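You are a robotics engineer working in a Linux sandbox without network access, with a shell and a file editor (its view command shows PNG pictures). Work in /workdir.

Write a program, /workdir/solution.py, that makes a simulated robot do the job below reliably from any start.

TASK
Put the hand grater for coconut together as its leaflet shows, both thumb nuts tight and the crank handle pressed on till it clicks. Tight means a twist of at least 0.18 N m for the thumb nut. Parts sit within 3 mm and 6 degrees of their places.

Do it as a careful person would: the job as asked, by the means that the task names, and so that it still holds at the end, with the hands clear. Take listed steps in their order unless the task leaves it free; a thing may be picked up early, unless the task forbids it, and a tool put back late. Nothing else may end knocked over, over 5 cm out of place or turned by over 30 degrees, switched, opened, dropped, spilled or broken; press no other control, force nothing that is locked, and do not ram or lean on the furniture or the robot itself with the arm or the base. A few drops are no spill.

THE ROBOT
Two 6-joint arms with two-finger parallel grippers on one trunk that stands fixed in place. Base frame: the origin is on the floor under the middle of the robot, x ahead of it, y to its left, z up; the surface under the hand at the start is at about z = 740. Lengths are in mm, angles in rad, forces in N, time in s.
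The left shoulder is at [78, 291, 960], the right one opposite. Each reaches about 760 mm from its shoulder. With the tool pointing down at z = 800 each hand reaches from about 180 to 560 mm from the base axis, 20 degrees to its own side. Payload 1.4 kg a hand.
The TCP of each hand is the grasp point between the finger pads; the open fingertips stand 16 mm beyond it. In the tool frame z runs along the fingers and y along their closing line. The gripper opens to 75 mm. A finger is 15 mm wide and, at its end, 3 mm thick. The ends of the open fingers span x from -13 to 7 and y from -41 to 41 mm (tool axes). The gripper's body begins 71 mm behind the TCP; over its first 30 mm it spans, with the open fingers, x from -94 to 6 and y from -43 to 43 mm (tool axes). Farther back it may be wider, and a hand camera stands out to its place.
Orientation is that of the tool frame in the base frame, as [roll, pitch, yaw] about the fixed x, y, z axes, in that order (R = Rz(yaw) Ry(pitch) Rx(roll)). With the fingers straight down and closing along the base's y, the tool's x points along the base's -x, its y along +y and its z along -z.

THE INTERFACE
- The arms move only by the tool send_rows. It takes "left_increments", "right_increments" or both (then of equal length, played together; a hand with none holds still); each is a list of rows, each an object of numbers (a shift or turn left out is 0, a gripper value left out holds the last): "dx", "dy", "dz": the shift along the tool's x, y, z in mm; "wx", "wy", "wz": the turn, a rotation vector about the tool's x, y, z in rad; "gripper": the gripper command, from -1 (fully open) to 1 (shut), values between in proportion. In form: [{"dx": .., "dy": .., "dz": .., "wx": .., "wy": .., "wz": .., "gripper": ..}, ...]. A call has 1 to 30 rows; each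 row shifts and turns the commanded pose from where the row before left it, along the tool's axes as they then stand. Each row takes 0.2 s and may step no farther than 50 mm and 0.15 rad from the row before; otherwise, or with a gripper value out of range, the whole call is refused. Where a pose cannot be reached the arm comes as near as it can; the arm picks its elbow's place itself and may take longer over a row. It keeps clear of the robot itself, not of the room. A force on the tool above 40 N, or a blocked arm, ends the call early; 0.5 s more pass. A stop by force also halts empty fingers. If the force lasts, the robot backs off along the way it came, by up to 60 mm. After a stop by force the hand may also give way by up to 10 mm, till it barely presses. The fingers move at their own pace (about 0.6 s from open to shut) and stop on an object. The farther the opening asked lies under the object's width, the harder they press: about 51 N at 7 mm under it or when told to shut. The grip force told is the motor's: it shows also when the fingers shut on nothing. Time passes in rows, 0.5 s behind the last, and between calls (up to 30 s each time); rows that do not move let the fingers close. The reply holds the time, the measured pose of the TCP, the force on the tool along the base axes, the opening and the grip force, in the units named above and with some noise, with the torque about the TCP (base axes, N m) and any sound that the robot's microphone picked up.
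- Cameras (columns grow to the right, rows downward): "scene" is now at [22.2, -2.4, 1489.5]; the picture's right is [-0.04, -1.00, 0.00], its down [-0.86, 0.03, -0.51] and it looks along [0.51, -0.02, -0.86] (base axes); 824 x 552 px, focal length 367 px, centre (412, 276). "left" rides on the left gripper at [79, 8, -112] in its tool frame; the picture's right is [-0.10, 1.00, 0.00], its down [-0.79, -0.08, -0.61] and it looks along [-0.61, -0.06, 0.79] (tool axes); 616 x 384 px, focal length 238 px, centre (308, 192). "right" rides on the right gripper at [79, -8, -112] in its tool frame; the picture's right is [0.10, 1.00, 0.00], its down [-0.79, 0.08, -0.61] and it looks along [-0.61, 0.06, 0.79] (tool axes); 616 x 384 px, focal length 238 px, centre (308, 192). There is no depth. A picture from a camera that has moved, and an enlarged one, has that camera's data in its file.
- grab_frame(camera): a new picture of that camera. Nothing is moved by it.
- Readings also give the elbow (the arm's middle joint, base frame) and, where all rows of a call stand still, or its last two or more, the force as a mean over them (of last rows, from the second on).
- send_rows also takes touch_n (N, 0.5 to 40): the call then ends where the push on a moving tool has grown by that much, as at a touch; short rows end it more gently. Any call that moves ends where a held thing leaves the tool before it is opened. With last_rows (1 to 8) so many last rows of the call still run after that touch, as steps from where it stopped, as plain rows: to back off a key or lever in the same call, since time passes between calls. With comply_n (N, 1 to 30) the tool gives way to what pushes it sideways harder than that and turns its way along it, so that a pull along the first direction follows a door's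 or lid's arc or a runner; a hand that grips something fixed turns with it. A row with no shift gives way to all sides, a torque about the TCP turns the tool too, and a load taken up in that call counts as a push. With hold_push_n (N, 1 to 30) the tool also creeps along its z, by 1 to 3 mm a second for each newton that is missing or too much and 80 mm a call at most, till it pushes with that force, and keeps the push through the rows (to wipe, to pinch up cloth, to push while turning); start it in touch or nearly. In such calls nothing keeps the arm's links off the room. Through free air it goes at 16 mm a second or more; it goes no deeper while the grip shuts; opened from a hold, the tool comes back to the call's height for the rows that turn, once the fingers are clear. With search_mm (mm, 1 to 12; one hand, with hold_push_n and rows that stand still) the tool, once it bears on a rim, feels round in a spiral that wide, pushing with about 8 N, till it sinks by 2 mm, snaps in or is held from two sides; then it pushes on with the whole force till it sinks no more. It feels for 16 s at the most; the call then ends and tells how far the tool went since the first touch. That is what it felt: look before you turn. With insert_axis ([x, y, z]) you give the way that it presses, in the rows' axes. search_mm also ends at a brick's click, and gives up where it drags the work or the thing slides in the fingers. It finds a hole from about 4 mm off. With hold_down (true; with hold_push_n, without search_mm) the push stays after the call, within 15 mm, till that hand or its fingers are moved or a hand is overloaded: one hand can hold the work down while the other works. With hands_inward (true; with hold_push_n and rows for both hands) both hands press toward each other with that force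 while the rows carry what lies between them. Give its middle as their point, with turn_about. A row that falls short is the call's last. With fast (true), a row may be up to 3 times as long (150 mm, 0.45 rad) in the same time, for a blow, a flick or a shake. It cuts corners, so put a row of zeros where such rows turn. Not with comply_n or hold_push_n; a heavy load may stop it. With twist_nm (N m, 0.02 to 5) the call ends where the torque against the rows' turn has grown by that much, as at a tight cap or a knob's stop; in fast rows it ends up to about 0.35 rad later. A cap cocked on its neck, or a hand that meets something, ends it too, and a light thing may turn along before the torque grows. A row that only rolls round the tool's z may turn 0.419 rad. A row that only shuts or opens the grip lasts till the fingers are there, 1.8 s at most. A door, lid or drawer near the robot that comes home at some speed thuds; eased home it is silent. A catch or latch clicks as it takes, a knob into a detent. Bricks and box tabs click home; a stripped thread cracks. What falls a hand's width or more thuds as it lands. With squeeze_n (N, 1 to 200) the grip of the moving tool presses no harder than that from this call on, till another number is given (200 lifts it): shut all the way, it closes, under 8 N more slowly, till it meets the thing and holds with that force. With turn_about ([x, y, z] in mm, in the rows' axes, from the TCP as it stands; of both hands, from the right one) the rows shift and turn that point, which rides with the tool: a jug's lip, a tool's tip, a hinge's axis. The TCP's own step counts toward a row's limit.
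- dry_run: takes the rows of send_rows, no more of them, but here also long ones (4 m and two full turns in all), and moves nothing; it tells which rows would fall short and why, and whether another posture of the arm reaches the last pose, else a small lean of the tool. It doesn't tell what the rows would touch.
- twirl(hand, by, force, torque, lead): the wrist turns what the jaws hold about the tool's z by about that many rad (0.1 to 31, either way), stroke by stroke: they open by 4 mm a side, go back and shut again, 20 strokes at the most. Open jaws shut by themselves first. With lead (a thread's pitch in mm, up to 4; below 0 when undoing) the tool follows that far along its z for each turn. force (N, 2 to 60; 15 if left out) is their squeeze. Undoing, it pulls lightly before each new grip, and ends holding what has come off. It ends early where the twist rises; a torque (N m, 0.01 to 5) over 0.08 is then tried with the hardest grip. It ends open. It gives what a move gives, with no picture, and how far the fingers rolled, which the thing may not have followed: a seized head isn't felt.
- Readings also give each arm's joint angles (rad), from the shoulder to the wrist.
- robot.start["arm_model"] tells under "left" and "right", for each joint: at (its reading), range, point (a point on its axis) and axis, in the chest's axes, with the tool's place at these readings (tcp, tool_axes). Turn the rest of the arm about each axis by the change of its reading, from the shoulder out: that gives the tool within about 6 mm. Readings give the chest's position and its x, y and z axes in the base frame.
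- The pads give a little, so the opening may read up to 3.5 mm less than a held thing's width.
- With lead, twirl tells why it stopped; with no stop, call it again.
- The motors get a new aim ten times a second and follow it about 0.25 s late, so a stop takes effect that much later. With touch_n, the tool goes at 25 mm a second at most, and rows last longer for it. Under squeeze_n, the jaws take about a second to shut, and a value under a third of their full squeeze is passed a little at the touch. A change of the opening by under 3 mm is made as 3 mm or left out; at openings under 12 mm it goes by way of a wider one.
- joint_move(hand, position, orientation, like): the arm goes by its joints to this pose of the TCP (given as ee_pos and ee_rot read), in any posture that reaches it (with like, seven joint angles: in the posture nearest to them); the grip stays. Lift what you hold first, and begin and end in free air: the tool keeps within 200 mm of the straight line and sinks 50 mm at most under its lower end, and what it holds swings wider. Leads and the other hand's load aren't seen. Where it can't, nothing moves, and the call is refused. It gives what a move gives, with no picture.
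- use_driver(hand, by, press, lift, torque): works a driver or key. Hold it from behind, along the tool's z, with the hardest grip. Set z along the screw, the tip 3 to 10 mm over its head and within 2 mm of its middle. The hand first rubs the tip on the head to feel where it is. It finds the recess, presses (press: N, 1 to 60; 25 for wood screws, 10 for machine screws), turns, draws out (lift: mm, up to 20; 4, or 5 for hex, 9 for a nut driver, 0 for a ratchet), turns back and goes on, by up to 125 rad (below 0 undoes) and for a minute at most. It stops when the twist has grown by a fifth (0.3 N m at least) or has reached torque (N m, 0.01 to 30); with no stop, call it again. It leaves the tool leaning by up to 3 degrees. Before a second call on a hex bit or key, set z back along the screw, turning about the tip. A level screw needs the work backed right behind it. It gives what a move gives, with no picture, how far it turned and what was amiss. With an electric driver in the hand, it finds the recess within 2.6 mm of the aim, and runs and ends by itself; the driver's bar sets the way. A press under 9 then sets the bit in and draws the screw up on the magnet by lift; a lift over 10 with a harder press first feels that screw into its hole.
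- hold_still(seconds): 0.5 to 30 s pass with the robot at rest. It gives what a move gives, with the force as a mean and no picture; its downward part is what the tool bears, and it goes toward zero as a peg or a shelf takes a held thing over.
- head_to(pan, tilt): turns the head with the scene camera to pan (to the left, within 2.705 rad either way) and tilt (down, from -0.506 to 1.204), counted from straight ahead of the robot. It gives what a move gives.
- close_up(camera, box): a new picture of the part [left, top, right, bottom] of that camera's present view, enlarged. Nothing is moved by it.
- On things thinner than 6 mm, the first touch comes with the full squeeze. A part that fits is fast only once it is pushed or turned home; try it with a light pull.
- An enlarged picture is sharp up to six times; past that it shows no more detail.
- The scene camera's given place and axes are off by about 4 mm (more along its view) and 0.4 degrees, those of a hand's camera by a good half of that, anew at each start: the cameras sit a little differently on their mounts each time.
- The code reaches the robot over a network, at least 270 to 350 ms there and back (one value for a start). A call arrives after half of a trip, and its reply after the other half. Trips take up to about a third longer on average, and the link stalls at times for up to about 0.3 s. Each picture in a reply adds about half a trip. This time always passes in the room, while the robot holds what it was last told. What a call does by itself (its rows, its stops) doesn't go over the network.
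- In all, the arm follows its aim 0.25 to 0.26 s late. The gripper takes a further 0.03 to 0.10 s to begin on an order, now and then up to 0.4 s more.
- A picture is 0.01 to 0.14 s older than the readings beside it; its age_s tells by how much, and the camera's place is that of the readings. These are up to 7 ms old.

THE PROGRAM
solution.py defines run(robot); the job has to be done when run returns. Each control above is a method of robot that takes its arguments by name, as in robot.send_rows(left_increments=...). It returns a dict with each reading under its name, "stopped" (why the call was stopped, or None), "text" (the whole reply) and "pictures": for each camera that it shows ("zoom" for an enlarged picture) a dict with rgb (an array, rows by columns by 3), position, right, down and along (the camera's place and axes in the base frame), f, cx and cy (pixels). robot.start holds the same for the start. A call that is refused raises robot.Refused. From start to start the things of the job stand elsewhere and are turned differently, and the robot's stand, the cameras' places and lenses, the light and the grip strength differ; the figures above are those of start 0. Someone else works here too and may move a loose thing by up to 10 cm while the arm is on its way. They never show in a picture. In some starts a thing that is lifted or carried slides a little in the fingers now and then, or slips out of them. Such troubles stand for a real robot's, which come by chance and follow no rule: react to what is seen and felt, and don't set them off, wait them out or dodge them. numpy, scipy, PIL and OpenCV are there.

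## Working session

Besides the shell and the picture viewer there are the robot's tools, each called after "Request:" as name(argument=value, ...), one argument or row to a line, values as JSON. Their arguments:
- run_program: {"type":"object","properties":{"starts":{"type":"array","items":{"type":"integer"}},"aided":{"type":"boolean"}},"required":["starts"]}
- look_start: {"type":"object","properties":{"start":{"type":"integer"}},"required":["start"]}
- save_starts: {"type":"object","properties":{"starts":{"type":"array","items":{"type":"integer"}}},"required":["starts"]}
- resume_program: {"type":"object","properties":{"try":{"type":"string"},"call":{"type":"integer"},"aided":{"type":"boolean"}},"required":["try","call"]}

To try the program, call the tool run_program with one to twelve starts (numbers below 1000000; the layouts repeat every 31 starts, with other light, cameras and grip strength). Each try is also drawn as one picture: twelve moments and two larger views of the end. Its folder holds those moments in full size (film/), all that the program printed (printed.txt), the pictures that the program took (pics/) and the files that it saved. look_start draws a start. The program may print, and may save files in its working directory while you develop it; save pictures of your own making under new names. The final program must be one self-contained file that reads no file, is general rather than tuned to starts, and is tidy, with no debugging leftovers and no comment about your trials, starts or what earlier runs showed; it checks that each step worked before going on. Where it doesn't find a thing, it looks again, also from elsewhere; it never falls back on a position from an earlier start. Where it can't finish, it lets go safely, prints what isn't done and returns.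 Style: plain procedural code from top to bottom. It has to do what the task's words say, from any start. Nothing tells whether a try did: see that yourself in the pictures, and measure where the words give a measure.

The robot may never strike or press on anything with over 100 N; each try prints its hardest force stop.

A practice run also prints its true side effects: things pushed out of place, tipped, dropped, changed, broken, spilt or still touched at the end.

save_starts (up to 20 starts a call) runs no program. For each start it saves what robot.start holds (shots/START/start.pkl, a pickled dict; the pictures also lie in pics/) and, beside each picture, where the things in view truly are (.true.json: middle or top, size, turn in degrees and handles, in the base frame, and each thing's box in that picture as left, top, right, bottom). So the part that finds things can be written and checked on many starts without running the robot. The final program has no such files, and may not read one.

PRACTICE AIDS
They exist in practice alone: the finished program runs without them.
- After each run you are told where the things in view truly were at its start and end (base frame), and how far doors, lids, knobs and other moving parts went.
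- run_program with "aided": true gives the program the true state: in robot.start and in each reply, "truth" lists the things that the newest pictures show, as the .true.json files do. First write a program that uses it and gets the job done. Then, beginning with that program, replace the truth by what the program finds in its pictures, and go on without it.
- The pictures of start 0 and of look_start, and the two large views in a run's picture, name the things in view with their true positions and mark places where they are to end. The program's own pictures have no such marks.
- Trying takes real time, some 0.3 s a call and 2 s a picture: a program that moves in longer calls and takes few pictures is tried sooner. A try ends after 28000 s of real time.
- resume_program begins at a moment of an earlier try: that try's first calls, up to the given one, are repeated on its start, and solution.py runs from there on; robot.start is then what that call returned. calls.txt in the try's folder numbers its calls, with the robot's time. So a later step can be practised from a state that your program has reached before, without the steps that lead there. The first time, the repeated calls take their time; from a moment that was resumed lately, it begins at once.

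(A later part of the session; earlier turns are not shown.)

```bash
cd /workdir; cat src/m8_steps.py
```

```text
# ---------------------------------------------------------------- the catch pan

def pan_goals():
    """The gripper is too wide for the walls, so the pan is set down short, if need be with its far end raised."""
    goals = [goal_on('frame', S @ pose((0, -72, 22.5), (pitch * DEG, 0, 0)) @ pose((0, 72 - short, 0)) @ turn,
                     S[:3, :3] @ (0, -45, 120), pitch / 25 + short / 100)
             for S in HALF_TURNS for turn in HALF_TURNS for short in (30, 36, 44, 53) for pitch in (0, 8, 15)]
    others = obstacles(['pan', 'frame'])
    return [goal for goal in goals if room_for(SHAPES['pan'], goal.T, others) > 3]


def nudge_plan(ends):
    """A hand and a pose, on the pan, in which shut fingers press on its floor while the pan has these poses."""
    things, best = obstacles(['pan']), None
    for y in (0, 15, -15, 30, -30):
        for tip in grips_at((0, y, 0), (1, 0, 0), 0, 0, tilts=range(-45, 46, 5), beyond=16, cost=abs(y) / 60):
            tip.T = shifted(tip.T, UP * (3 - apply(tip.T, gripper_shape(0).corners)[:, 2].min()))
            for hand in HANDS:
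                cost = tip.cost + strain(hand, [S @ T for S in ends for T in (tip.T, backed(tip.T, 50))]) + bad_luck(hand, ends[0] @ tip.T)
                if cost < (best.cost if best else np.inf):
                    cost += sum(crowding([shifted(S @ tip.T, UP * 8), backed(S @ tip.T, 50)], 0, things + [(SHAPES['pan'], S)])
                                for S in ends)
                    if cost < (best.cost if best else np.inf):
                        best = Bag(hand=hand, T=tip.T, cost=cost)
    return best


def pan_home():
    return pose((0, 0, 18)) @ HALF_TURNS[int(relative('pan')[0, 0] < 0)]


def note_pan(shift, mm, ridge):
    """Note the pan anew, shifted on the frame: with one end on the ridge at that side (1 or -1), or flat (0)."""
    T = inv(where('frame')) @ shifted(where('pan'), shift)
    y = ridge * max(ridge * T[1, 3], 3) if ridge else np.clip(T[1, 3], -3, 3)
    tilt = 4.5 / (132 - min(abs(y), 60)) * ridge
    T = pose((T[0, 3], y, 18 + 65 * abs(tilt)), (tilt, 0, 0)) @ pose(w=(0, 0, np.arctan2(T[1, 0], T[0, 0])))
    note('pan', 'frame', T, spread((min(mm, 2.5), mm if ridge else mm / 2, .2), (.003, .003, .025)))


def pan_ridge():
    """The side at which the pan is seen to lie on a ridge, or 0."""
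    lean, height = relative('pan')[1, 2], relative('pan')[2, 3] - 18
    return -np.sign(lean) * (abs(lean) > .55 * DEG and height + 65 * abs(lean) > .9)


def pan_within(mm):
    off, turned = miss('pan', goal_on('frame', pan_home(), UP))
    return norm(off[:2]) < mm and abs(off[2]) < 1.2 and abs(turned[2]) < 4 * DEG and not pan_ridge()


def view_pan():
    """Measure the pan from high over the frame, where its place shows best."""
    def cost(place):
        hand, T = place
        x, y = (inv(where('frame')) @ T @ mount(hand))[:2, 3]
        return strain(hand, [T]) + crowding([T], 0, obstacles()) + abs(x) / 150 + abs(y) / 60 + gap(T, tool(hand))[0] / 400

    views = spun(grips_at((0, 0, 36), (0, 1, 0), 0, 0, range(-45, 46, 15), beyond=145), spins(UP, 30)[:6])
    place = min(((hand, where('frame') @ view.T) for hand in HANDS for view in views), key=cost)
    if cost(place) < np.inf:
        look_from(*place)
        note_pan(0, 3, pan_ridge())
        must_see(place[0], 'pan', 'frame')
        now.pan_is_flat = not pan_ridge()
        say('pan from above', rel('pan'), 'eye', (inv(where('frame')) @ camera(place[0]))[:3, 3])


def slide_pan(hand, tip, force=3.5):
    """Press on the pan's floor, draw the pan off the ridge and up to the other one, then to the middle."""
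    def way_home():
        return where('frame')[:3, :3] @ (miss('pan', goal_on('frame', pan_home(), UP))[0] * (-1, -1, 0))

    ease(hand, tip, -UP * force, step=5.)
    look(hand, 'pan', 'frame')
    turned, friction = tool(hand)[:3, :3].T, 2. if pan_ridge() else 1.
    for tries in range(12):
        way, ridge, before = way_home(), pan_ridge(), tool(hand)[:3, 3]
        say('pan', rel('pan'), 'friction', round(friction, 1), 'tip', (inv(where('pan')) @ tool(hand))[:3, 3])
        if norm(way) < 1 + .06 * tries and not ridge:
            break
        last = ridge and norm(way) < 22
        step = way - where('frame')[:3, 1] * ridge * 9 if last else way * min(1, 25 / norm(way), 1 - 8 * abs(ridge) / norm(way))
        ease(hand, axes(*turned, before + step), unit(step) * friction - UP * force, step=5.)
        moved = (tool(hand)[:3, 3] - before) * (1, 1, 0)
        note_pan(moved, 1 + .3 * norm(moved), 0 if last else ridge)
        look(hand, 'pan', 'frame')
        if not last:
            friction = np.clip(friction + np.clip(.25 * (step - way + way_home()) @ unit(step), -.6, .6), 0, 4)
    here = axes(*turned, tool(hand)[:3, 3])
    slide(hand, here, step=8.)
    slide(hand, shifted(here, UP * 20), step=12.)
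    look(hand, 'pan', 'frame')


def nudge_pan():
    """Bring the pan to the middle with shut fingers."""
    plan = nudge_plan([where('pan'), where('frame') @ pan_home()])
    if not plan:
        raise Trouble('no hand reaches into the pan')
    say('nudge', plan.hand, plan.cost, untwist(plan.T))

    def tip():
        return where('frame') @ axes(*pan_home()[:3, :3].T, relative('pan')[:3, 3]) @ plan.T

    park(other(plan.hand))
    set_fingers(plan.hand, 0)
    now.failed.append((plan.hand, tip()))
    approach(plan.hand, backed(tip(), 50))
    must_see(plan.hand, 'pan', 'frame')
    ease_in_air(plan.hand, shifted(tip(), UP * 8), step=15.)
    must_see(plan.hand, 'pan', 'frame')
    now.failed.pop()
    say('pan before', rel('pan'))
    slide_pan(plan.hand, tip())
    say('pan after', rel('pan'))
    slide(plan.hand, backed(tip(), 50))


def centre_pan():
    """Nudge the pan till it is seen to lie flat in the middle. One that is far off needs no closer look first."""
    for tries, mm in enumerate((1.8, 1.8, 2., 2.2, 2.5)):
        if tries:
            nudge_pan()
        if abs(relative('pan')[1, 3]) < 10:
            view_pan()
            now.pan_is_home = pan_within(mm)
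            if now.pan_is_home:
                return
    raise Trouble('the pan is not in the middle')


def lay_pan():
    plan = fetch('pan', pan_goals)
    put_in(plan.hand, plan.goal, 1.2, 1., near=2.5)
    let_go(plan.hand, 'frame')
    now.pan_is_flat = False
    note_pan(0, 2.5, np.sign(relative('pan')[1, 3]))
    must_see(plan.hand, 'pan', 'frame')


# ---------------------------------------------------------------- blocks, roller, hopper and pusher

def seat(name, goals, deg=1., near=1.2):
    """Put a part in from above, let it go and see that it stays there. One that does not counts as loose again."""
    if now.parts[name].on != 'frame':
        plan = fetch(name, goals)
        put_in(plan.hand, plan.goal, .8, deg, near=near)
        now.last_goal = plan.goal
        let_go(plan.hand, 'frame')
        must_see(plan.hand, name, 'frame')
    off, turned = miss(name, now.last_goal)
    say('seated', name, off, turned / DEG)
    if abs(off[2]) > near + 1 or norm(off) > 6:
        note(name, 'table', where(name), spread(1.5, .03))
        raise Trouble(f'the {name} is not down in its place')
    note(name, 'frame', inv(where('frame')) @ where(now.last_goal.on) @ now.last_goal.pose, spread(.7, .01))


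def free_sides(kind):
    """The ends of the frame that still lack a block, or a nut, as half turns."""
    taken = [np.sign(relative(n)[0, 3]) for n, part in now.parts.items() if kind_of(n) == kind and part.on == 'frame']
    return [S for S in HALF_TURNS if np.sign(S[0, 0]) not in taken]


def block_goals():
    return [goal_on('frame', S @ pose((60, 0, 82)) @ turn, UP * 68) for S in free_sides('block') for turn in HALF_TURNS]


def roller_goals():
    """The long end goes to a side at which the crank can be pressed on."""
    goals = []
    for S in HALF_TURNS:
        cost = min(crank_cost(S), 20)
        goals += [goal_on('frame', S @ pose((0, 0, 100)) @ turn, UP * 62, cost) for turn in spins((1, 0, 0), 15)]
    return [goal for goal in goals if goal.cost < min(g.cost for g in goals) + 1.1]


def hopper_goals():
    return [goal_on('frame', S @ pose((0, 0, 128)), UP * 40) for S in HALF_TURNS]


def pusher_goals():
    return [goal_on('hopper', S @ pose((0, 0, 5.5)), UP * 64) for S in HALF_TURNS]


# ---------------------------------------------------------------- the thumb nuts

NUT_LOOSE, NUT_TIGHT, PITCH = 137., 130.4, 1.


def nut_goals():
    return [goal_on('frame', S @ pose((60, 55, NUT_LOOSE)) @ turn, UP * 30) for S in free_sides('nut') for turn in spins(UP, 15)]


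def stroke_plan(name):
    """The hand, the grip and the arc of angles with which a nut on its stud is turned fastest, or None."""
    best, angles, things = None, np.arange(0, 720, 5), obstacles([name])
    turns = where('frame') @ pose((*relative(name)[:2, 3], NUT_TIGHT)) @ np.array(spins(UP, 5))
    for tilt in range(-70, 31, 10):
        grip = grips_at((0, 0, 22.5), (0, 1, 0), 26.8, 42, tilts=[tilt], beyond=7)[0]
        T, clear = turns @ grip.T, {}
        for hand in HANDS:
            good = strain(hand, [T, shifted(T, UP * 8), backed(T, 25)]) < .95
            if best and good.sum() * 5 <= best.worth:
                continue
            for k in np.flatnonzero(good):
                if k not in clear:
                    clear[k] = hand_room(T[k], grip.opening, things) > 3
                good[k] = clear[k]
            run = 0
            for angle, fine in zip(angles, np.tile(good, 2)):
                run = run + 5 if fine else 0
                worth = min(run - 5, 150) * (1 - abs(tilt) / 250)
                if worth > (best.worth if best else 15) and blindness(hand, T[angle // 5 % 72], grip.opening, name, turns[0], things) < 1.2:
                    best = Bag(hand=hand, grip=grip, first=angle, last=angle - min(run - 5, 150), worth=worth)
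    return best


def tighten(name):
    """Turn a nut down its stud stroke by stroke, till it is seen to be seated and withstands a firm twist."""
    place = relative(name)[:3, 3]
    place = np.array([60 * np.sign(place[0]), 55 * np.sign(place[0]), np.clip(place[2], NUT_TIGHT, NUT_LOOSE)])
    note(name, 'frame', pose(place), spread((.5, .5, 1.5), .005))
    plan = stroke_plan(name)
    if not plan:
        make_way(name, lambda: stroke_plan(name))
        raise Trouble(f'no hand can turn the {name}')
    say('STROKES', plan.hand, plan.first, plan.last, untwist(plan.grip.T))
    hand = plan.hand

    def at(angle):
        return where('frame') @ pose(relative(name)[:3, 3], UP * angle * DEG) @ plan.grip.T

    def arc(start, end, step, push=None):
        count = int(abs(end - start) / step) + 2
        return [now.order[hand]] + [order_for(hand, at(angle), push) for angle in np.linspace(start, end, count)[1:29]]

    park(other(hand))
    set_fingers(hand, plan.grip.opening)
    approach(hand, backed(at(plan.first), 25))
    must_see(hand, name, 'frame')
    turned, unseen, resisted, stuck = 0., np.inf, False, 0
    while turned < 12 * 360 and stuck < 5:
        if unseen > 280 or resisted:
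            ease_in_air(hand, at(plan.first), step=12.)
            doubt_more('frame', flat_spread(where('frame'), 1.5, .015))
            must_see(hand, name, 'frame')
            unseen = 0
        final = resisted and relative(name)[2, 3] < NUT_TIGHT + 3
        if final:
            resisted = play(hand, arc(plan.first, max(plan.last, plan.first - 55), 2.), 0, 'torque', twist_nm=.4, squeeze_n=35)
        else:
            stroke = arc(plan.first, plan.last, 8., -UP * 1.5 * (relative(name)[2, 3] > NUT_LOOSE - 1.5))
            resisted = play(hand, stroke, 0, 'torque', twist_nm=.25, squeeze_n=20)
        if abs(opening_of(hand) - plan.grip.width) > 4:
            raise Trouble(f'the fingers did not close well on the {name}')
        R = where('frame')[:3, :3].T @ tool(hand)[:3, :3] @ plan.grip.T[:3, :3].T
        by = (plan.first - np.arctan2(R[1, 0], R[0, 0]) / DEG + 30) % 360 - 30
        if resisted: say('stroke', round(turned), round(by), final, resisted, rel(name)[2], now.reply[hand + '_torque'])
        if final and resisted:
            set_grip(hand, plan.grip.opening)
            return slide(hand, backed(tool(hand), 25), step=10.)
        turned, unseen, stuck = turned + by, unseen + by, stuck + 1 if by < 10 else 0
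        now.parts[name].pose[2, 3] -= min(PITCH * by / 360, relative(name)[2, 3] - NUT_TIGHT)
        doubt_more(name, spread((0, 0, by / 150), 0))
        play(hand, arc(plan.first - by, plan.first, 8.), plan.grip.opening)
    raise Trouble(f'the {name} does not get tight')


def fit_nut(name):
    if now.parts[name].on != 'frame':
        plan = fetch(name, nut_goals)
        put_in(plan.hand, plan.goal, .8, 1.5, pushes=(1, 2, 3), near=2.5)
        let_go(plan.hand, 'frame')
    tighten(name)


# ---------------------------------------------------------------- the crank

CRANK_LOOSE, CRANK_HOME = 88., 86.5


def crank_side():
    return HALF_TURNS[int(relative('roller')[0, 0] < 0)]


def crank_zone(S):
    return footprint(Bag(corners=box(70, 175, -75, 75, 0, 1).corners), where('frame') @ S)


def pusher_in_way(S):
    return (crank_zone(S) & footprint(SHAPES['pusher'], where('pusher'))).any()


def crank_goals(S=None):
    """The crank slides freely up to here; S is the half turn that leads to the roller's long end."""
    S = crank_side() if S is None else S
    goals = [goal_on('frame', S @ pose((CRANK_LOOSE, 0, 100)) @ turn, S[:3, :3] @ (40, 0, 0), (1 - turn[2, 2]) / 3, push=25.)
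             for turn in spins((1, 0, 0), 15)]
    return [goal for goal in goals if min(room_for(SHAPES['crank'], shifted(goal.T, goal.above * k), []) for k in (0, 1)) > 4]


def crank_cost(S):
    """What it will cost to press the crank on at that end of the frame."""
    goals, grips = crank_goals(S), [grip for grip in GRIPS['crank'] if over_table(resting('crank', lies_as('crank')), grip)]
    things = [(SHAPES[kind], where('frame') @ pose(p)) for kind, p in (
        ('frame', (0, 0, 0)), ('hopper', (0, 0, 128)), ('nut', (60, 55, NUT_TIGHT)), ('nut', (-60, -55, NUT_TIGHT)))]
    costs = put_costs(grips, goals, HANDS).min(0)
    for k, g in zip(*np.unravel_index(np.argsort(costs, axis=None)[:40], costs.shape)):
        cost = costs[k, g] + crowding(put_poses(goals[k], grips[g]), grips[g].loose, things)
        if cost < np.inf:
            return cost + (0 if choose('crank', goals) else 1) + pusher_in_way(S)
    return np.inf


def press_home(hand, goal):
    """Press the held crank on in short pushes, each firmer than the last, till it clicks."""
    now.heard = ''
    for force in (22, 23.5, 25, 27, 29):
        rest, firm, peak = [order_for(hand, aim(hand, goal), toward(goal) * f) for f in (2, 16, force)]
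        rise = paced([now.order[hand], firm], 20.) + [firm] + paced([firm, peak], 20.) + [peak] * 2
        play(hand, rise + paced([peak, rest], 30.), ends_by='blocked')
        say('pressed', force, now.heard)
        if 'snap' in now.heard or 'click' in now.heard:
            return
        doubt_more('frame', flat_spread(where('frame'), 3, .01))
        doubt_more('crank', grip_spread(relative('crank'), 1, .02))
        must_see(hand, 'crank', 'frame')
    raise Trouble('the crank does not click')


def fit_crank(_):
    if pusher_in_way(crank_side()):
        move_aside('pusher', crank_zone(crank_side()))
    plan = fetch('crank', crank_goals)
    put_in(plan.hand, plan.goal, 1., 1., pushes=(3, 6), near=2.5)
    press_home(plan.hand, plan.goal)
    doubt_more('frame', flat_spread(where('frame'), 2, .01))
    look(plan.hand, 'crank', 'frame')
    now.heard = ''
    let_go(plan.hand, 'frame')
    note('crank', 'frame', crank_side() @ pose((CRANK_HOME, 0, 100)), spread(1.5, (.2, .02, .02)))
    if 'thud' in now.heard:
        must_see(plan.hand, 'crank')
```

```bash
cd /workdir; cat src/m0_head.py src/m1_geometry.py src/m2_parts.py src/m4_vision.py
```

```text
"""Puts the hand grater for coconut together in the order of its leaflet.

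The hand cameras find the parts and measure them against models of their edges. Each measure also
corrects a model of how the soft arms' true poses differ from their readings. Lengths are in mm.
"""
from functools import lru_cache
from itertools import product
from types import SimpleNamespace as Bag

import cv2
import numpy as np
from numpy.linalg import inv, norm
from scipy.spatial.transform import Rotation

TABLE = 740.
HANDS = ('left', 'right')
PAINTS = ('red', 'brass', 'black', 'steel', 'wood')
UP = np.array([0., 0., 1.])
DEG = np.pi / 180

# What is known while the program runs; run() fills it.
now = Bag()


class Trouble(Exception):
    """A move did not go as meant."""


# ---------------------------------------------------------------- geometry

def rot(w):
    return cv2.Rodrigues(np.asarray(w, float))[0]


def rotvec(R):
    return Rotation.from_matrix(R).as_rotvec()


def unit(v):
    return v / np.maximum(np.linalg.norm(v, axis=-1, keepdims=True), 1e-12)


def pose(p=(0, 0, 0), w=(0, 0, 0)):
    """A 4x4 pose from a shift and a rotation vector."""
    T = np.eye(4)
    T[:3, :3], T[:3, 3] = rot(w), p
    return T


def twist(x):
    return pose(x[:3], x[3:])


def untwist(T):
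    return np.r_[T[:3, 3], rotvec(T[:3, :3])]


def apply(T, P):
    """Points P under a pose, or under a stack of poses."""
    P = np.asarray(P, float)
    if P.ndim == 1:
        return T[..., :3, :3] @ P + T[..., :3, 3]
    return P @ np.swapaxes(T[..., :3, :3], -1, -2) + T[..., None, :3, 3]


def shifted(T, d):
    """A pose, or a stack of poses, shifted along the outer axes."""
    T = T.copy()
    T[..., :3, 3] += d
    return T


def axes(x, y, z, p):
    T = np.eye(4)
    T[:3] = np.c_[x, y, z, p]
    return T


def gap(A, B):
    """Distance and angle between two poses."""
    d = untwist(inv(A) @ B)
    return norm(d[:3]), norm(d[3:])


def loft(rings, paint='steel', bevel=0., crease=.6):
    """A convex solid through rings of corners: its face planes, and its edges with their two faces."""
    rings = np.asarray(rings, float)
    corners, after = rings.reshape(-1, 3), np.roll(rings, -1, 1)
    middle = corners.mean(0)
    sides = unit(np.cross(after[1:] - rings[:-1], rings[1:] - after[:-1]))
    sides *= np.sign(np.sum(sides * (rings[:-1] + after[1:] - 2 * middle), -1))[..., None]
    caps = [unit(np.cross(ring, np.roll(ring, -1, 0)).sum(0)) for ring in (rings[0], rings[-1])]
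    caps = [n * np.sign(n @ (ring.mean(0) - middle)) for n, ring in zip(caps, (rings[0], rings[-1]))]
    faces = np.concatenate([np.tile(caps[0], rings[:1, :, :1].shape), sides, np.tile(caps[1], rings[:1, :, :1].shape)])
    a, b, n1, n2 = [np.concatenate(pair).reshape(-1, 3) for pair in (
        (rings, rings[:-1]), (after, rings[1:]), (faces[:-1], np.roll(sides, 1, 1)), (faces[1:], sides))]
    normals = np.concatenate([sides.reshape(-1, 3), caps])
    return Bag(a=a, b=b, n1=n1, n2=n2, sharp=np.sum(n1 * n2, 1) < np.cos(crease), normals=normals,
               offsets=(corners @ normals.T).max(0), corners=corners, middle=middle,
               radius=norm(corners - middle, axis=1).max(), paint=paint, bevel=bevel)


def prism(outline, low, high, axis=2, **look):
    return loft([np.insert(np.asarray(outline, float), axis, h, axis=1) for h in (low, high)], **look)


def box(x0, x1, y0, y1, z0, z1, **look):
    return prism([(x0, y0), (x1, y0), (x1, y1), (x0, y1)], z0, z1, **look)


def lathe(profile, at=(0, 0), axis=2, sides=24, **look):
    """A round solid from (height, radius) pairs."""
    t = np.arange(sides) * 2 * np.pi / sides
    return loft([np.insert(np.c_[np.cos(t), np.sin(t)] * r + at, axis, h, axis=1) for h, r in profile], **look)


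def clearance(solids, P, far=40.):
    """About how far each point lies outside the solids (below 0 inside), up to far."""
    d = np.full(len(P), far)
    for s in solids:
        near = np.flatnonzero(np.sum((P - s.middle) ** 2, 1) < (s.radius + far) ** 2)
        if len(near):
            d[near] = np.minimum(d[near], (P[near] @ s.normals.T - s.offsets).max(1))
    return d


def hidden(solids, P, eye, margin):
    """Which of the sight lines from P to eye pass through a solid that is grown by margin."""
    hit = np.zeros(len(P), bool)
    rays = unit(P - eye)
    for s in solids:
        to = s.middle - eye
        near = np.flatnonzero(~hit & (to @ to - (rays @ to) ** 2 < (s.radius + 2 * abs(margin)) ** 2))
        if len(near):
            a, b = P[near] @ s.normals.T - s.offsets - margin, s.normals @ eye - s.offsets - margin
            t = a / np.where(np.abs(a - b) < 1e-9, 1e-9, a - b)
            enter = np.where(a > 0, np.where(b <= 0, t, 9), 0).max(1)
            hit[near] = enter < np.where((a <= 0) & (b > 0), t, 1).min(1)
    return hit


def shape(solids, step=1.5):
    """A body made of solids: points along its true edges, without the seams between the solids."""
    columns = []
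    for s in solids:
        length = norm(s.b - s.a, axis=1)
        count = np.maximum(1, np.round(length / step)).astype(int)
        e = np.repeat(np.arange(len(count)), count)
        along = (np.concatenate([np.arange(k) for k in count]) + .5) / count[e]
        columns.append((s.a[e] + along[:, None] * (s.b - s.a)[e], unit(s.b - s.a)[e], s.n1[e], s.n2[e], s.sharp[e],
                        (length / count)[e], np.full(len(e), s.bevel), np.full(len(e), PAINTS.index(s.paint))))
    p, t, n1, n2, sharp, length, bevel, paint = [np.concatenate(c) for c in zip(*columns)]
    hollow, left, right = [clearance(solids, p + .2 * unit(d), 1.) < 0 for d in (n1 + n2, n1 - n2, n2 - n1)]
    k = np.where(hollow, (left != right) & sharp, ~left & ~right)
    corners = np.concatenate([s.corners for s in solids])
    dots = np.concatenate([corners, p[k]])
    return Bag(solids=solids, corners=corners, dots=dots[np.unique(np.round(dots / 6), axis=0, return_index=True)[1]],
               p=p[k], t=t[k], n1=n1[k], n2=n2[k], sharp=sharp[k], length=length[k], bevel=(bevel * ~hollow)[k],
               hollow=hollow[k], paint=paint[k])


# ---------------------------------------------------------------- the parts

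def frame_solids():
    """x runs along the roller."""
    solids = [box(-100, 100, -80, 80, 0, 18, paint='red', bevel=3.)]
    for s in (1, -1):
        solids.append(box(s * 52, s * 68, -68, 68, 18, 82, paint='red', bevel=.7))
        for t in (1, -1):
            pillar = [(t * 14.5, 82), (t * 68, 82), (t * 68, 128), (t * 17.5, 128), (t * 14.5, 125)]
            solids.append(prism(pillar, s * 52, s * 68, axis=0, paint='red', bevel=.7))
        solids.append(lathe([(128, 3), (143, 3), (144, 2)], at=(s * 60, s * 55), sides=12))
        solids.append(box(-30, 30, s * 67.5, s * 73, 18, 22.3, paint='red', bevel=.8))
    return solids


def pan_solids():
    def rounded(x, y, r):
        t = np.linspace(0, np.pi / 2, 5)
        return np.concatenate([np.c_[np.cos(t + k * np.pi / 2), np.sin(t + k * np.pi / 2)] * r + (a * (x - r), b * (y - r))
                               for k, (a, b) in enumerate([(1, 1), (-1, 1), (-1, -1), (1, -1)])])
    outer, inner = rounded(48, 65, 9.5), rounded(45.4, 62.4, 6.9)
    return [prism(rounded(45.8, 62.8, 7.3), 0, 2.6)] + [prism([outer[k - 1], outer[k], inner[k], inner[k - 1]], 1.6, 36, bevel=.15)
                                     for k in range(len(outer))]


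def block_solids():
    look = dict(paint='brass', bevel=.3)
    solids = [box(-8.7, 8.7, -6.5, 6.5, 0, 12, **look)]
    for t in (1, -1):
        solids.append(prism([(t * 6.5, 0), (t * 14, 0), (t * 14, 44), (t * 9.5, 44), (t * 6.5, 40)], -8.7, 8.7, axis=0, **look))
        solids += [box(s * 8.7, s * 11.5, t * 10, t * 20, 0, 44, **look) for s in (1, -1)]
    return solids


def roller_solids():
    """x runs from the drum's middle to the long end."""
    return [lathe([(a, r), (b, r)], axis=0, sides=sides, bevel=.4) for a, b, r, sides in (
        (-44.5, 44.5, 23, 36), (-47, -44.5, 11, 24), (44.5, 47, 11, 24), (-76, -47, 6, 20), (47, 106, 6, 20))]


def hopper_solids():
    solids = [box(-70, 70, -68, -25.5, 0, 2.5, bevel=.2), box(-70, 70, 25.5, 68, 0, 2.5, bevel=.2)]
    for s in (1, -1):
        solids += [box(s * 30.5, s * 70, -25.5, 25.5, 0, 2.5, bevel=.2), box(-33, 33, s * 25.5, s * 28, 2.5, 50, bevel=.3),
                   box(s * 30.5, s * 33, -25.5, 25.5, 2.5, 50, bevel=.3), lathe([(2.4, 4), (2.7, 4)], at=(s * 60, s * 55), sides=12)]
    return solids


def nut_solids():
    return [lathe([(0, 7.8), (14, 7.8)], paint='black', bevel=.5), lathe([(14, 13.4), (27.6, 13.4)], paint='black', bevel=.7)]


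def crank_solids():
    """x runs from the bore's mouth outward; the arm hangs along -z."""
    return [lathe([(0, 13.1), (25, 13.1)], axis=0, paint='black', bevel=.7),
            box(18.4, 25, -6.8, 6.8, -65, -11.3, paint='black', bevel=.7),
            lathe([(25, 7), (29, 10.2), (65, 10.2), (69, 7)], at=(0, -55), axis=0, paint='wood', crease=1.2)]


def pusher_solids():
    knob = [(64.5, 10.5), (65.1, 12.8), (66.8, 14.4), (69, 15), (78, 15), (80.2, 14.4), (81.9, 12.8), (82.5, 10.5)]
    return [box(-27.5, 27.5, -24, 24, 0, 46, paint='wood', bevel=1.5), box(-34, 34, -29, 29, 46, 52, paint='wood', bevel=.5),
            lathe([(52, 10.5), (64.5, 10.5)], paint='wood', sides=16), lathe(knob, paint='wood')]


SHAPES = {kind: shape(solids()) for kind, solids in dict(
    frame=frame_solids, pan=pan_solids, block=block_solids, roller=roller_solids, hopper=hopper_solids,
    nut=nut_solids, crank=crank_solids, pusher=pusher_solids).items()}
NAMES = ('frame', 'pan', 'block 1', 'block 2', 'roller', 'hopper', 'nut 1', 'nut 2', 'crank', 'pusher')


def kind_of(name):
    return name.split()[0]


# ---------------------------------------------------------------- measuring a part in a picture

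FINEST = dict(nut=1.7, pusher=1.4)  # pixels a mm at which knurled and rounded edges still look plain


def project(view, P):
    return P[..., :2] / np.maximum(P[..., 2:], 1) * view.f + view.centre


def paint_maps(rgb):
    """For each paint, the pixels that may show it."""
    r, g, b = np.moveaxis(np.log(cv2.GaussianBlur(rgb.astype(np.float32), (0, 0), .9) + 6), 2, 0)
    rosy, warm, light = r + b - 2 * g, r - b, (r + g + b) / 3
    plain = np.abs(rosy) < .26
    red, brass = (rosy > .22) & (r - g > .35), (rosy < -.24) & (warm > .75)
    black = np.where(light < 3.6, ~red & ~brass, (warm < .42) & plain & (light < 4.45))
    return np.array([red, brass, black, (warm < .42) & plain & (light > 3.7), (warm > .26) & plain & (light > 3.3)])


def as_view(hand, picture):
    """A picture made ready for measuring: log brightness, log colour, and the gripper that hides part of it."""
    fade(hand)
    g = np.log(cv2.GaussianBlur(picture['rgb'].astype(np.float32), (0, 0), .7) + 18)
    return Bag(hand=hand, rgb=picture['rgb'], f=picture['f'], centre=np.array([picture['cx'], picture['cy']]) - .5,
               image=np.dstack([g.mean(2), 1.6 * (g[..., 0] - g[..., 1]), 1.2 * (g[..., 2] - g[..., 1])]), edges=None,
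               paints=paint_maps(picture['rgb']), joints=read_joints(hand), size=np.array(g.shape[1::-1]),
               gripper=(finger_solids(now.reply[hand + '_gripper_width']), inv(mount(hand)), 1.5))


def shrunk(view, scale):
    if scale >= 1:
        return view
    rgb = cv2.resize(view.rgb, None, fx=scale, fy=scale, interpolation=cv2.INTER_AREA)
    return as_view(view.hand, dict(rgb=rgb, f=view.f * scale, cx=(view.centre[0] + .5) * scale, cy=(view.centre[1] + .5) * scale))


def pixels(maps, layer, u):
    u = np.round(u).astype(int)
    return maps[layer, u[..., 1].clip(0, maps.shape[1] - 1), u[..., 0].clip(0, maps.shape[2] - 1)]


def edge_maps(view):
    """For eight directions, how clear an edge runs across that direction at each pixel."""
    if view.edges is None:
        gx, gy = [cv2.Sobel(view.image, cv2.CV_32F, a, 1 - a) / 4 for a in (1, 0)]
        xx, xy, yy = np.sum(gx * gx, 2), np.sum(gx * gy, 2), np.sum(gy * gy, 2)
        g = [np.sqrt(np.maximum(xx * c * c + 2 * xy * c * s + yy * s * s, 0))
             for c, s in np.float32([(np.cos(a), np.sin(a)) for a in np.arange(8) * np.pi / 8])]
        g = [np.maximum(g[k] - 1.5 * g[k - 4], 0) for k in range(8)]
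        view.edges = np.array([cv2.GaussianBlur(cv2.dilate(e / (e + .1), np.ones((2, 2))), (0, 0), 1.1) for e in g])
    return view.edges


def edge_points(view, body, T, covers, spacing=4.):
    """The edges of a body at T (camera axes) that show: points in its axes, pixels and outward normals."""
    eye = inv(T)[:3, 3]
    f1, f2 = np.sum((eye - body.p) * body.n1, 1) > 0, np.sum((eye - body.p) * body.n2, 1) > 0
    i = np.flatnonzero((f1 != f2) | (body.sharp & f1))
    sight = unit(eye - body.p[i])
    corner, out = unit(body.n1[i] + body.n2[i]), unit(np.cross(body.t[i], sight))
    out *= np.where(np.sum(out * corner, 1) < 0, -1, 1)[:, None]
    rim = (f1 != f2)[i] & ~body.hollow[i]
    P = body.p[i] + body.bevel[i, None] * (
        np.where(rim[:, None], out, corner) - corner / np.maximum(np.sum(corner * body.n1[i], 1), .3)[:, None])
    C = apply(T, P)
    u = project(view, C)
    run = (project(view, C + .1 * body.t[i] @ T[:3, :3].T) - u) * 10
    good = ((C[:, 2] > 20) & (u > 3).all(1) & (u < view.size - 4).all(1)
            & (np.abs(np.sum(sight * body.t[i], 1)) < .97))
    length = norm(run, axis=1) * body.length[i] * good
    k = np.flatnonzero(np.diff(np.floor(np.cumsum(length) / max(spacing, length.sum() / 900)), prepend=0) > 0)
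    k = k[~hidden(body.solids, body.p[i[k]], eye, -.15)]
    for solids, S, margin in covers:
        k = k[~hidden(solids, apply(inv(S), C[k]), inv(S)[:3, 3], margin)]
    n = unit(run[k, ::-1] * (1, -1))
    n *= np.where(np.sum(n * (project(view, C[k] + .1 * out[k] @ T[:3, :3].T) - u[k]), 1) < 0, -1, 1)[:, None]
    g = np.c_[n, -np.sum(n * C[k, :2], 1) / C[k, 2]] * (view.f / C[k, 2:]) @ T[:3, :3]
    return Bag(P=P[k], u=u[k], n=n, rim=rim[k], paint=body.paint[i[k]], slope=np.c_[g, np.cross(P[k], g)])


def edges_near(view, points, reach):
    """Offsets and strengths of the clearest edges along each point's normal."""
    steps = np.arange(-reach - 2, reach + 3)[None, :, None] * points.n[:, None] + points.u[:, None]
    along = points.n[:, None, ::-1] * (1, -1)
    line = sum(cv2.remap(view.image, np.float32(steps + k * along), None, cv2.INTER_LINEAR, borderMode=cv2.BORDER_REPLICATE)
               for k in range(-2, 3)) / 5
    g = norm(line[:, 2:] - line[:, :-2], axis=2)
    # An edge's strength is a ratio of brightness, but its place is where the plain brightness is steepest.
    steep = g * np.exp((line[:, 2:, 0] + line[:, :-2, 0]) / 2)
    a, b, c = steep[:, :-2], steep[:, 1:-1], steep[:, 2:]
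    peak = np.where((b > a) & (b >= c), g[:, 1:-1], 0)
    offset = np.arange(-reach, reach + 1) + np.clip(.5 * (a - c) / np.minimum(a - 2 * b + c, -1e-6), -.5, .5)
    best = np.argsort(-peak, 1)[:, :4]
    peak = np.take_along_axis(peak, best, 1)
    return np.take_along_axis(offset, best, 1), peak ** 2 / (peak ** 2 + .06 ** 2)


def edge_score(view, u, n):
    """How well sets of pixels u lie on edges that have the normals n."""
    return pixels(edge_maps(view), np.round(np.arctan2(n[:, 1], n[:, 0]) * 8 / np.pi).astype(int) % 8, u).mean(-1)


def refine(view, body, T, expected, doubt, covers):
    """Draw the body from T onto the picture's edges. It is expected at a pose with that covariance."""
    for reach, blur in ((7, 2.4), (4, 1.2), (3, .8)):
        points = edge_points(view, body, T, covers)
        if len(points.u) < 12:
            return None
        offset, strength = edges_near(view, points, reach)
        J, prior, d = points.slope, untwist(inv(T) @ expected), np.zeros(6)
        for width in blur * np.linspace(1.6, 1, 5):
            w = strength * np.exp(-.5 * ((offset - (J @ d)[:, None]) / width) ** 2)
            w /= w.sum(1, keepdims=True) + .15
            weight, pull = .3 / width ** 2 * (J.T * w.sum(1)) @ J, .3 / width ** 2 * J.T @ (w * offset).sum(1)
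            d = prior + doubt @ np.linalg.solve(np.eye(6) + weight @ doubt, pull - weight @ prior)
        T = T @ twist(d)
    # Neighbouring points share the model's faults, so many of them tell no more than a few.
    trust = min(1, 70 / len(w)) / (1 + (.25 * view.f / np.median(apply(T, points.P)[:, 2])) ** 2)
    weight, pull = trust * weight, trust * (pull - weight @ d + weight @ untwist(inv(expected) @ T))
    strained = np.linalg.solve(np.eye(6) + weight @ doubt, pull)
    quality, surprise = w.sum(1).mean(), np.sqrt(strained @ doubt @ strained)
    painted = pixels(view.paints, points.paint, points.u - (2 + view.f / 250) * points.n).mean()
    return Bag(T=T, view=view, points=points, weight=weight, pull=pull, quality=quality, surprise=surprise, painted=painted)


def is_good(name, fit):
    """Whether a fit can be trusted. The bright pan shows few inner edges, but on the red frame its paint is telling."""
    least = .45 if name == 'pan' and now.parts[name].on == 'frame' and fit.painted > .9 else .58 - now.lenience
    return fit.quality > least and fit.painted > (.08 if fit.quality > .76 else .25) and fit.surprise < 5.5


def match(view, body, expected, doubt, covers):
    """Find a body near its expected pose: a coarse search over the ways in which it is most in doubt, then refine."""
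    points = edge_points(view, body, expected, covers)
    if len(points.u) < 12:
        return None
    root = np.linalg.cholesky(doubt)
    _, pace, ways = np.linalg.svd(points.slope @ root / np.sqrt(len(points.u)), full_matrices=False)
    starts = [np.zeros(6)]
    if pace[0] > 1:
        step = 1.3
        while np.prod(2 * np.floor(3 * pace / step) + 1) > 9000:
            step *= 1.1
        z = np.stack(np.meshgrid(*[np.arange(-k, k + 1) * step / s for s, k in zip(pace, np.floor(3 * pace / step))]), -1)
        z = z.reshape(-1, 6)
        z = z[norm(z, axis=1) < 3.6]
        shifts = z @ ways @ root.T
        few = slice(None, None, 1 + len(points.u) // 160)
        moved = np.einsum('kij,nj->kni', Rotation.from_rotvec(shifts[:, 3:]).as_matrix(), points.P[few]) + shifts[:, None, :3]
        score = edge_score(view, project(view, apply(expected, moved)), points.n[few]) * (1 - .01 * np.sum(z * z, 1))
        starts = []
        while len(starts) < 3 and score.max() > 0:
            best = score.argmax()
            starts.append(shifts[best])
            score[(norm((z - z[best]) * pace, axis=1) < 2.5 * step) | (score < .75 * score[best])] = 0
    fits = [refine(view, body, expected @ twist(d), expected, doubt, covers) for d in starts]
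    return max(filter(None, fits), key=lambda fit: fit.quality - .004 * fit.surprise ** 2, default=None)


def covers_in(view, name=None):
    """What may hide a part: the gripper and the other parts."""
    back = inv(camera(view.hand))
    return [view.gripper] + [(part.shape.solids, back @ where(n), .3) for n, part in now.parts.items() if n != name]


def measure(view, name, leeway=()):
    """Measure a part in a view and, if it is found there, take the measure in.

    Where it does not fit well, it may have shifted: each of the doubts in leeway is then tried in turn.
    """
    hand, part = view.hand, now.parts[name]

    def in_camera():
        return inv(camera(hand)) @ where(name)

    expected = in_camera()
    corners = apply(expected, part.shape.corners)
    u = project(view, corners)
    if corners[:, 2].max() < 30 or (u.max(0) < 0).any() or (u.min(0) > view.size).any():
        return None
    view = shrunk(view, FINEST.get(kind_of(name), np.inf) * norm(expected[:3, 3]) / view.f)
    H, covers = slope(in_camera, [hand, name, part.on]), covers_in(view, name)
    if np.sqrt(np.diag(H @ now.P @ H.T)[:3].sum()) > .4 * np.ptp(part.shape.corners, axis=0).max():
        return None
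    slack = spread(.25, .35 / np.ptp(part.shape.corners, axis=0).max())
    fit, added = None, 0
    for more in (0, *leeway):
        if fit and fit.good and fit.quality > .68:
            break
        new = match(view, part.shape, expected, H @ now.P @ H.T + slack + more, covers)
        if new:
            new.good = is_good(name, new)
            if not fit or (new.good, new.quality) > (fit.good, fit.quality + .04):
                fit, added = new, more
    if fit and fit.good:
        doubt_more(name, added)
        loosen = inv(np.eye(6) + fit.weight @ slack)
        absorb(H, loosen @ fit.weight, loosen @ fit.pull)
    return fit
```

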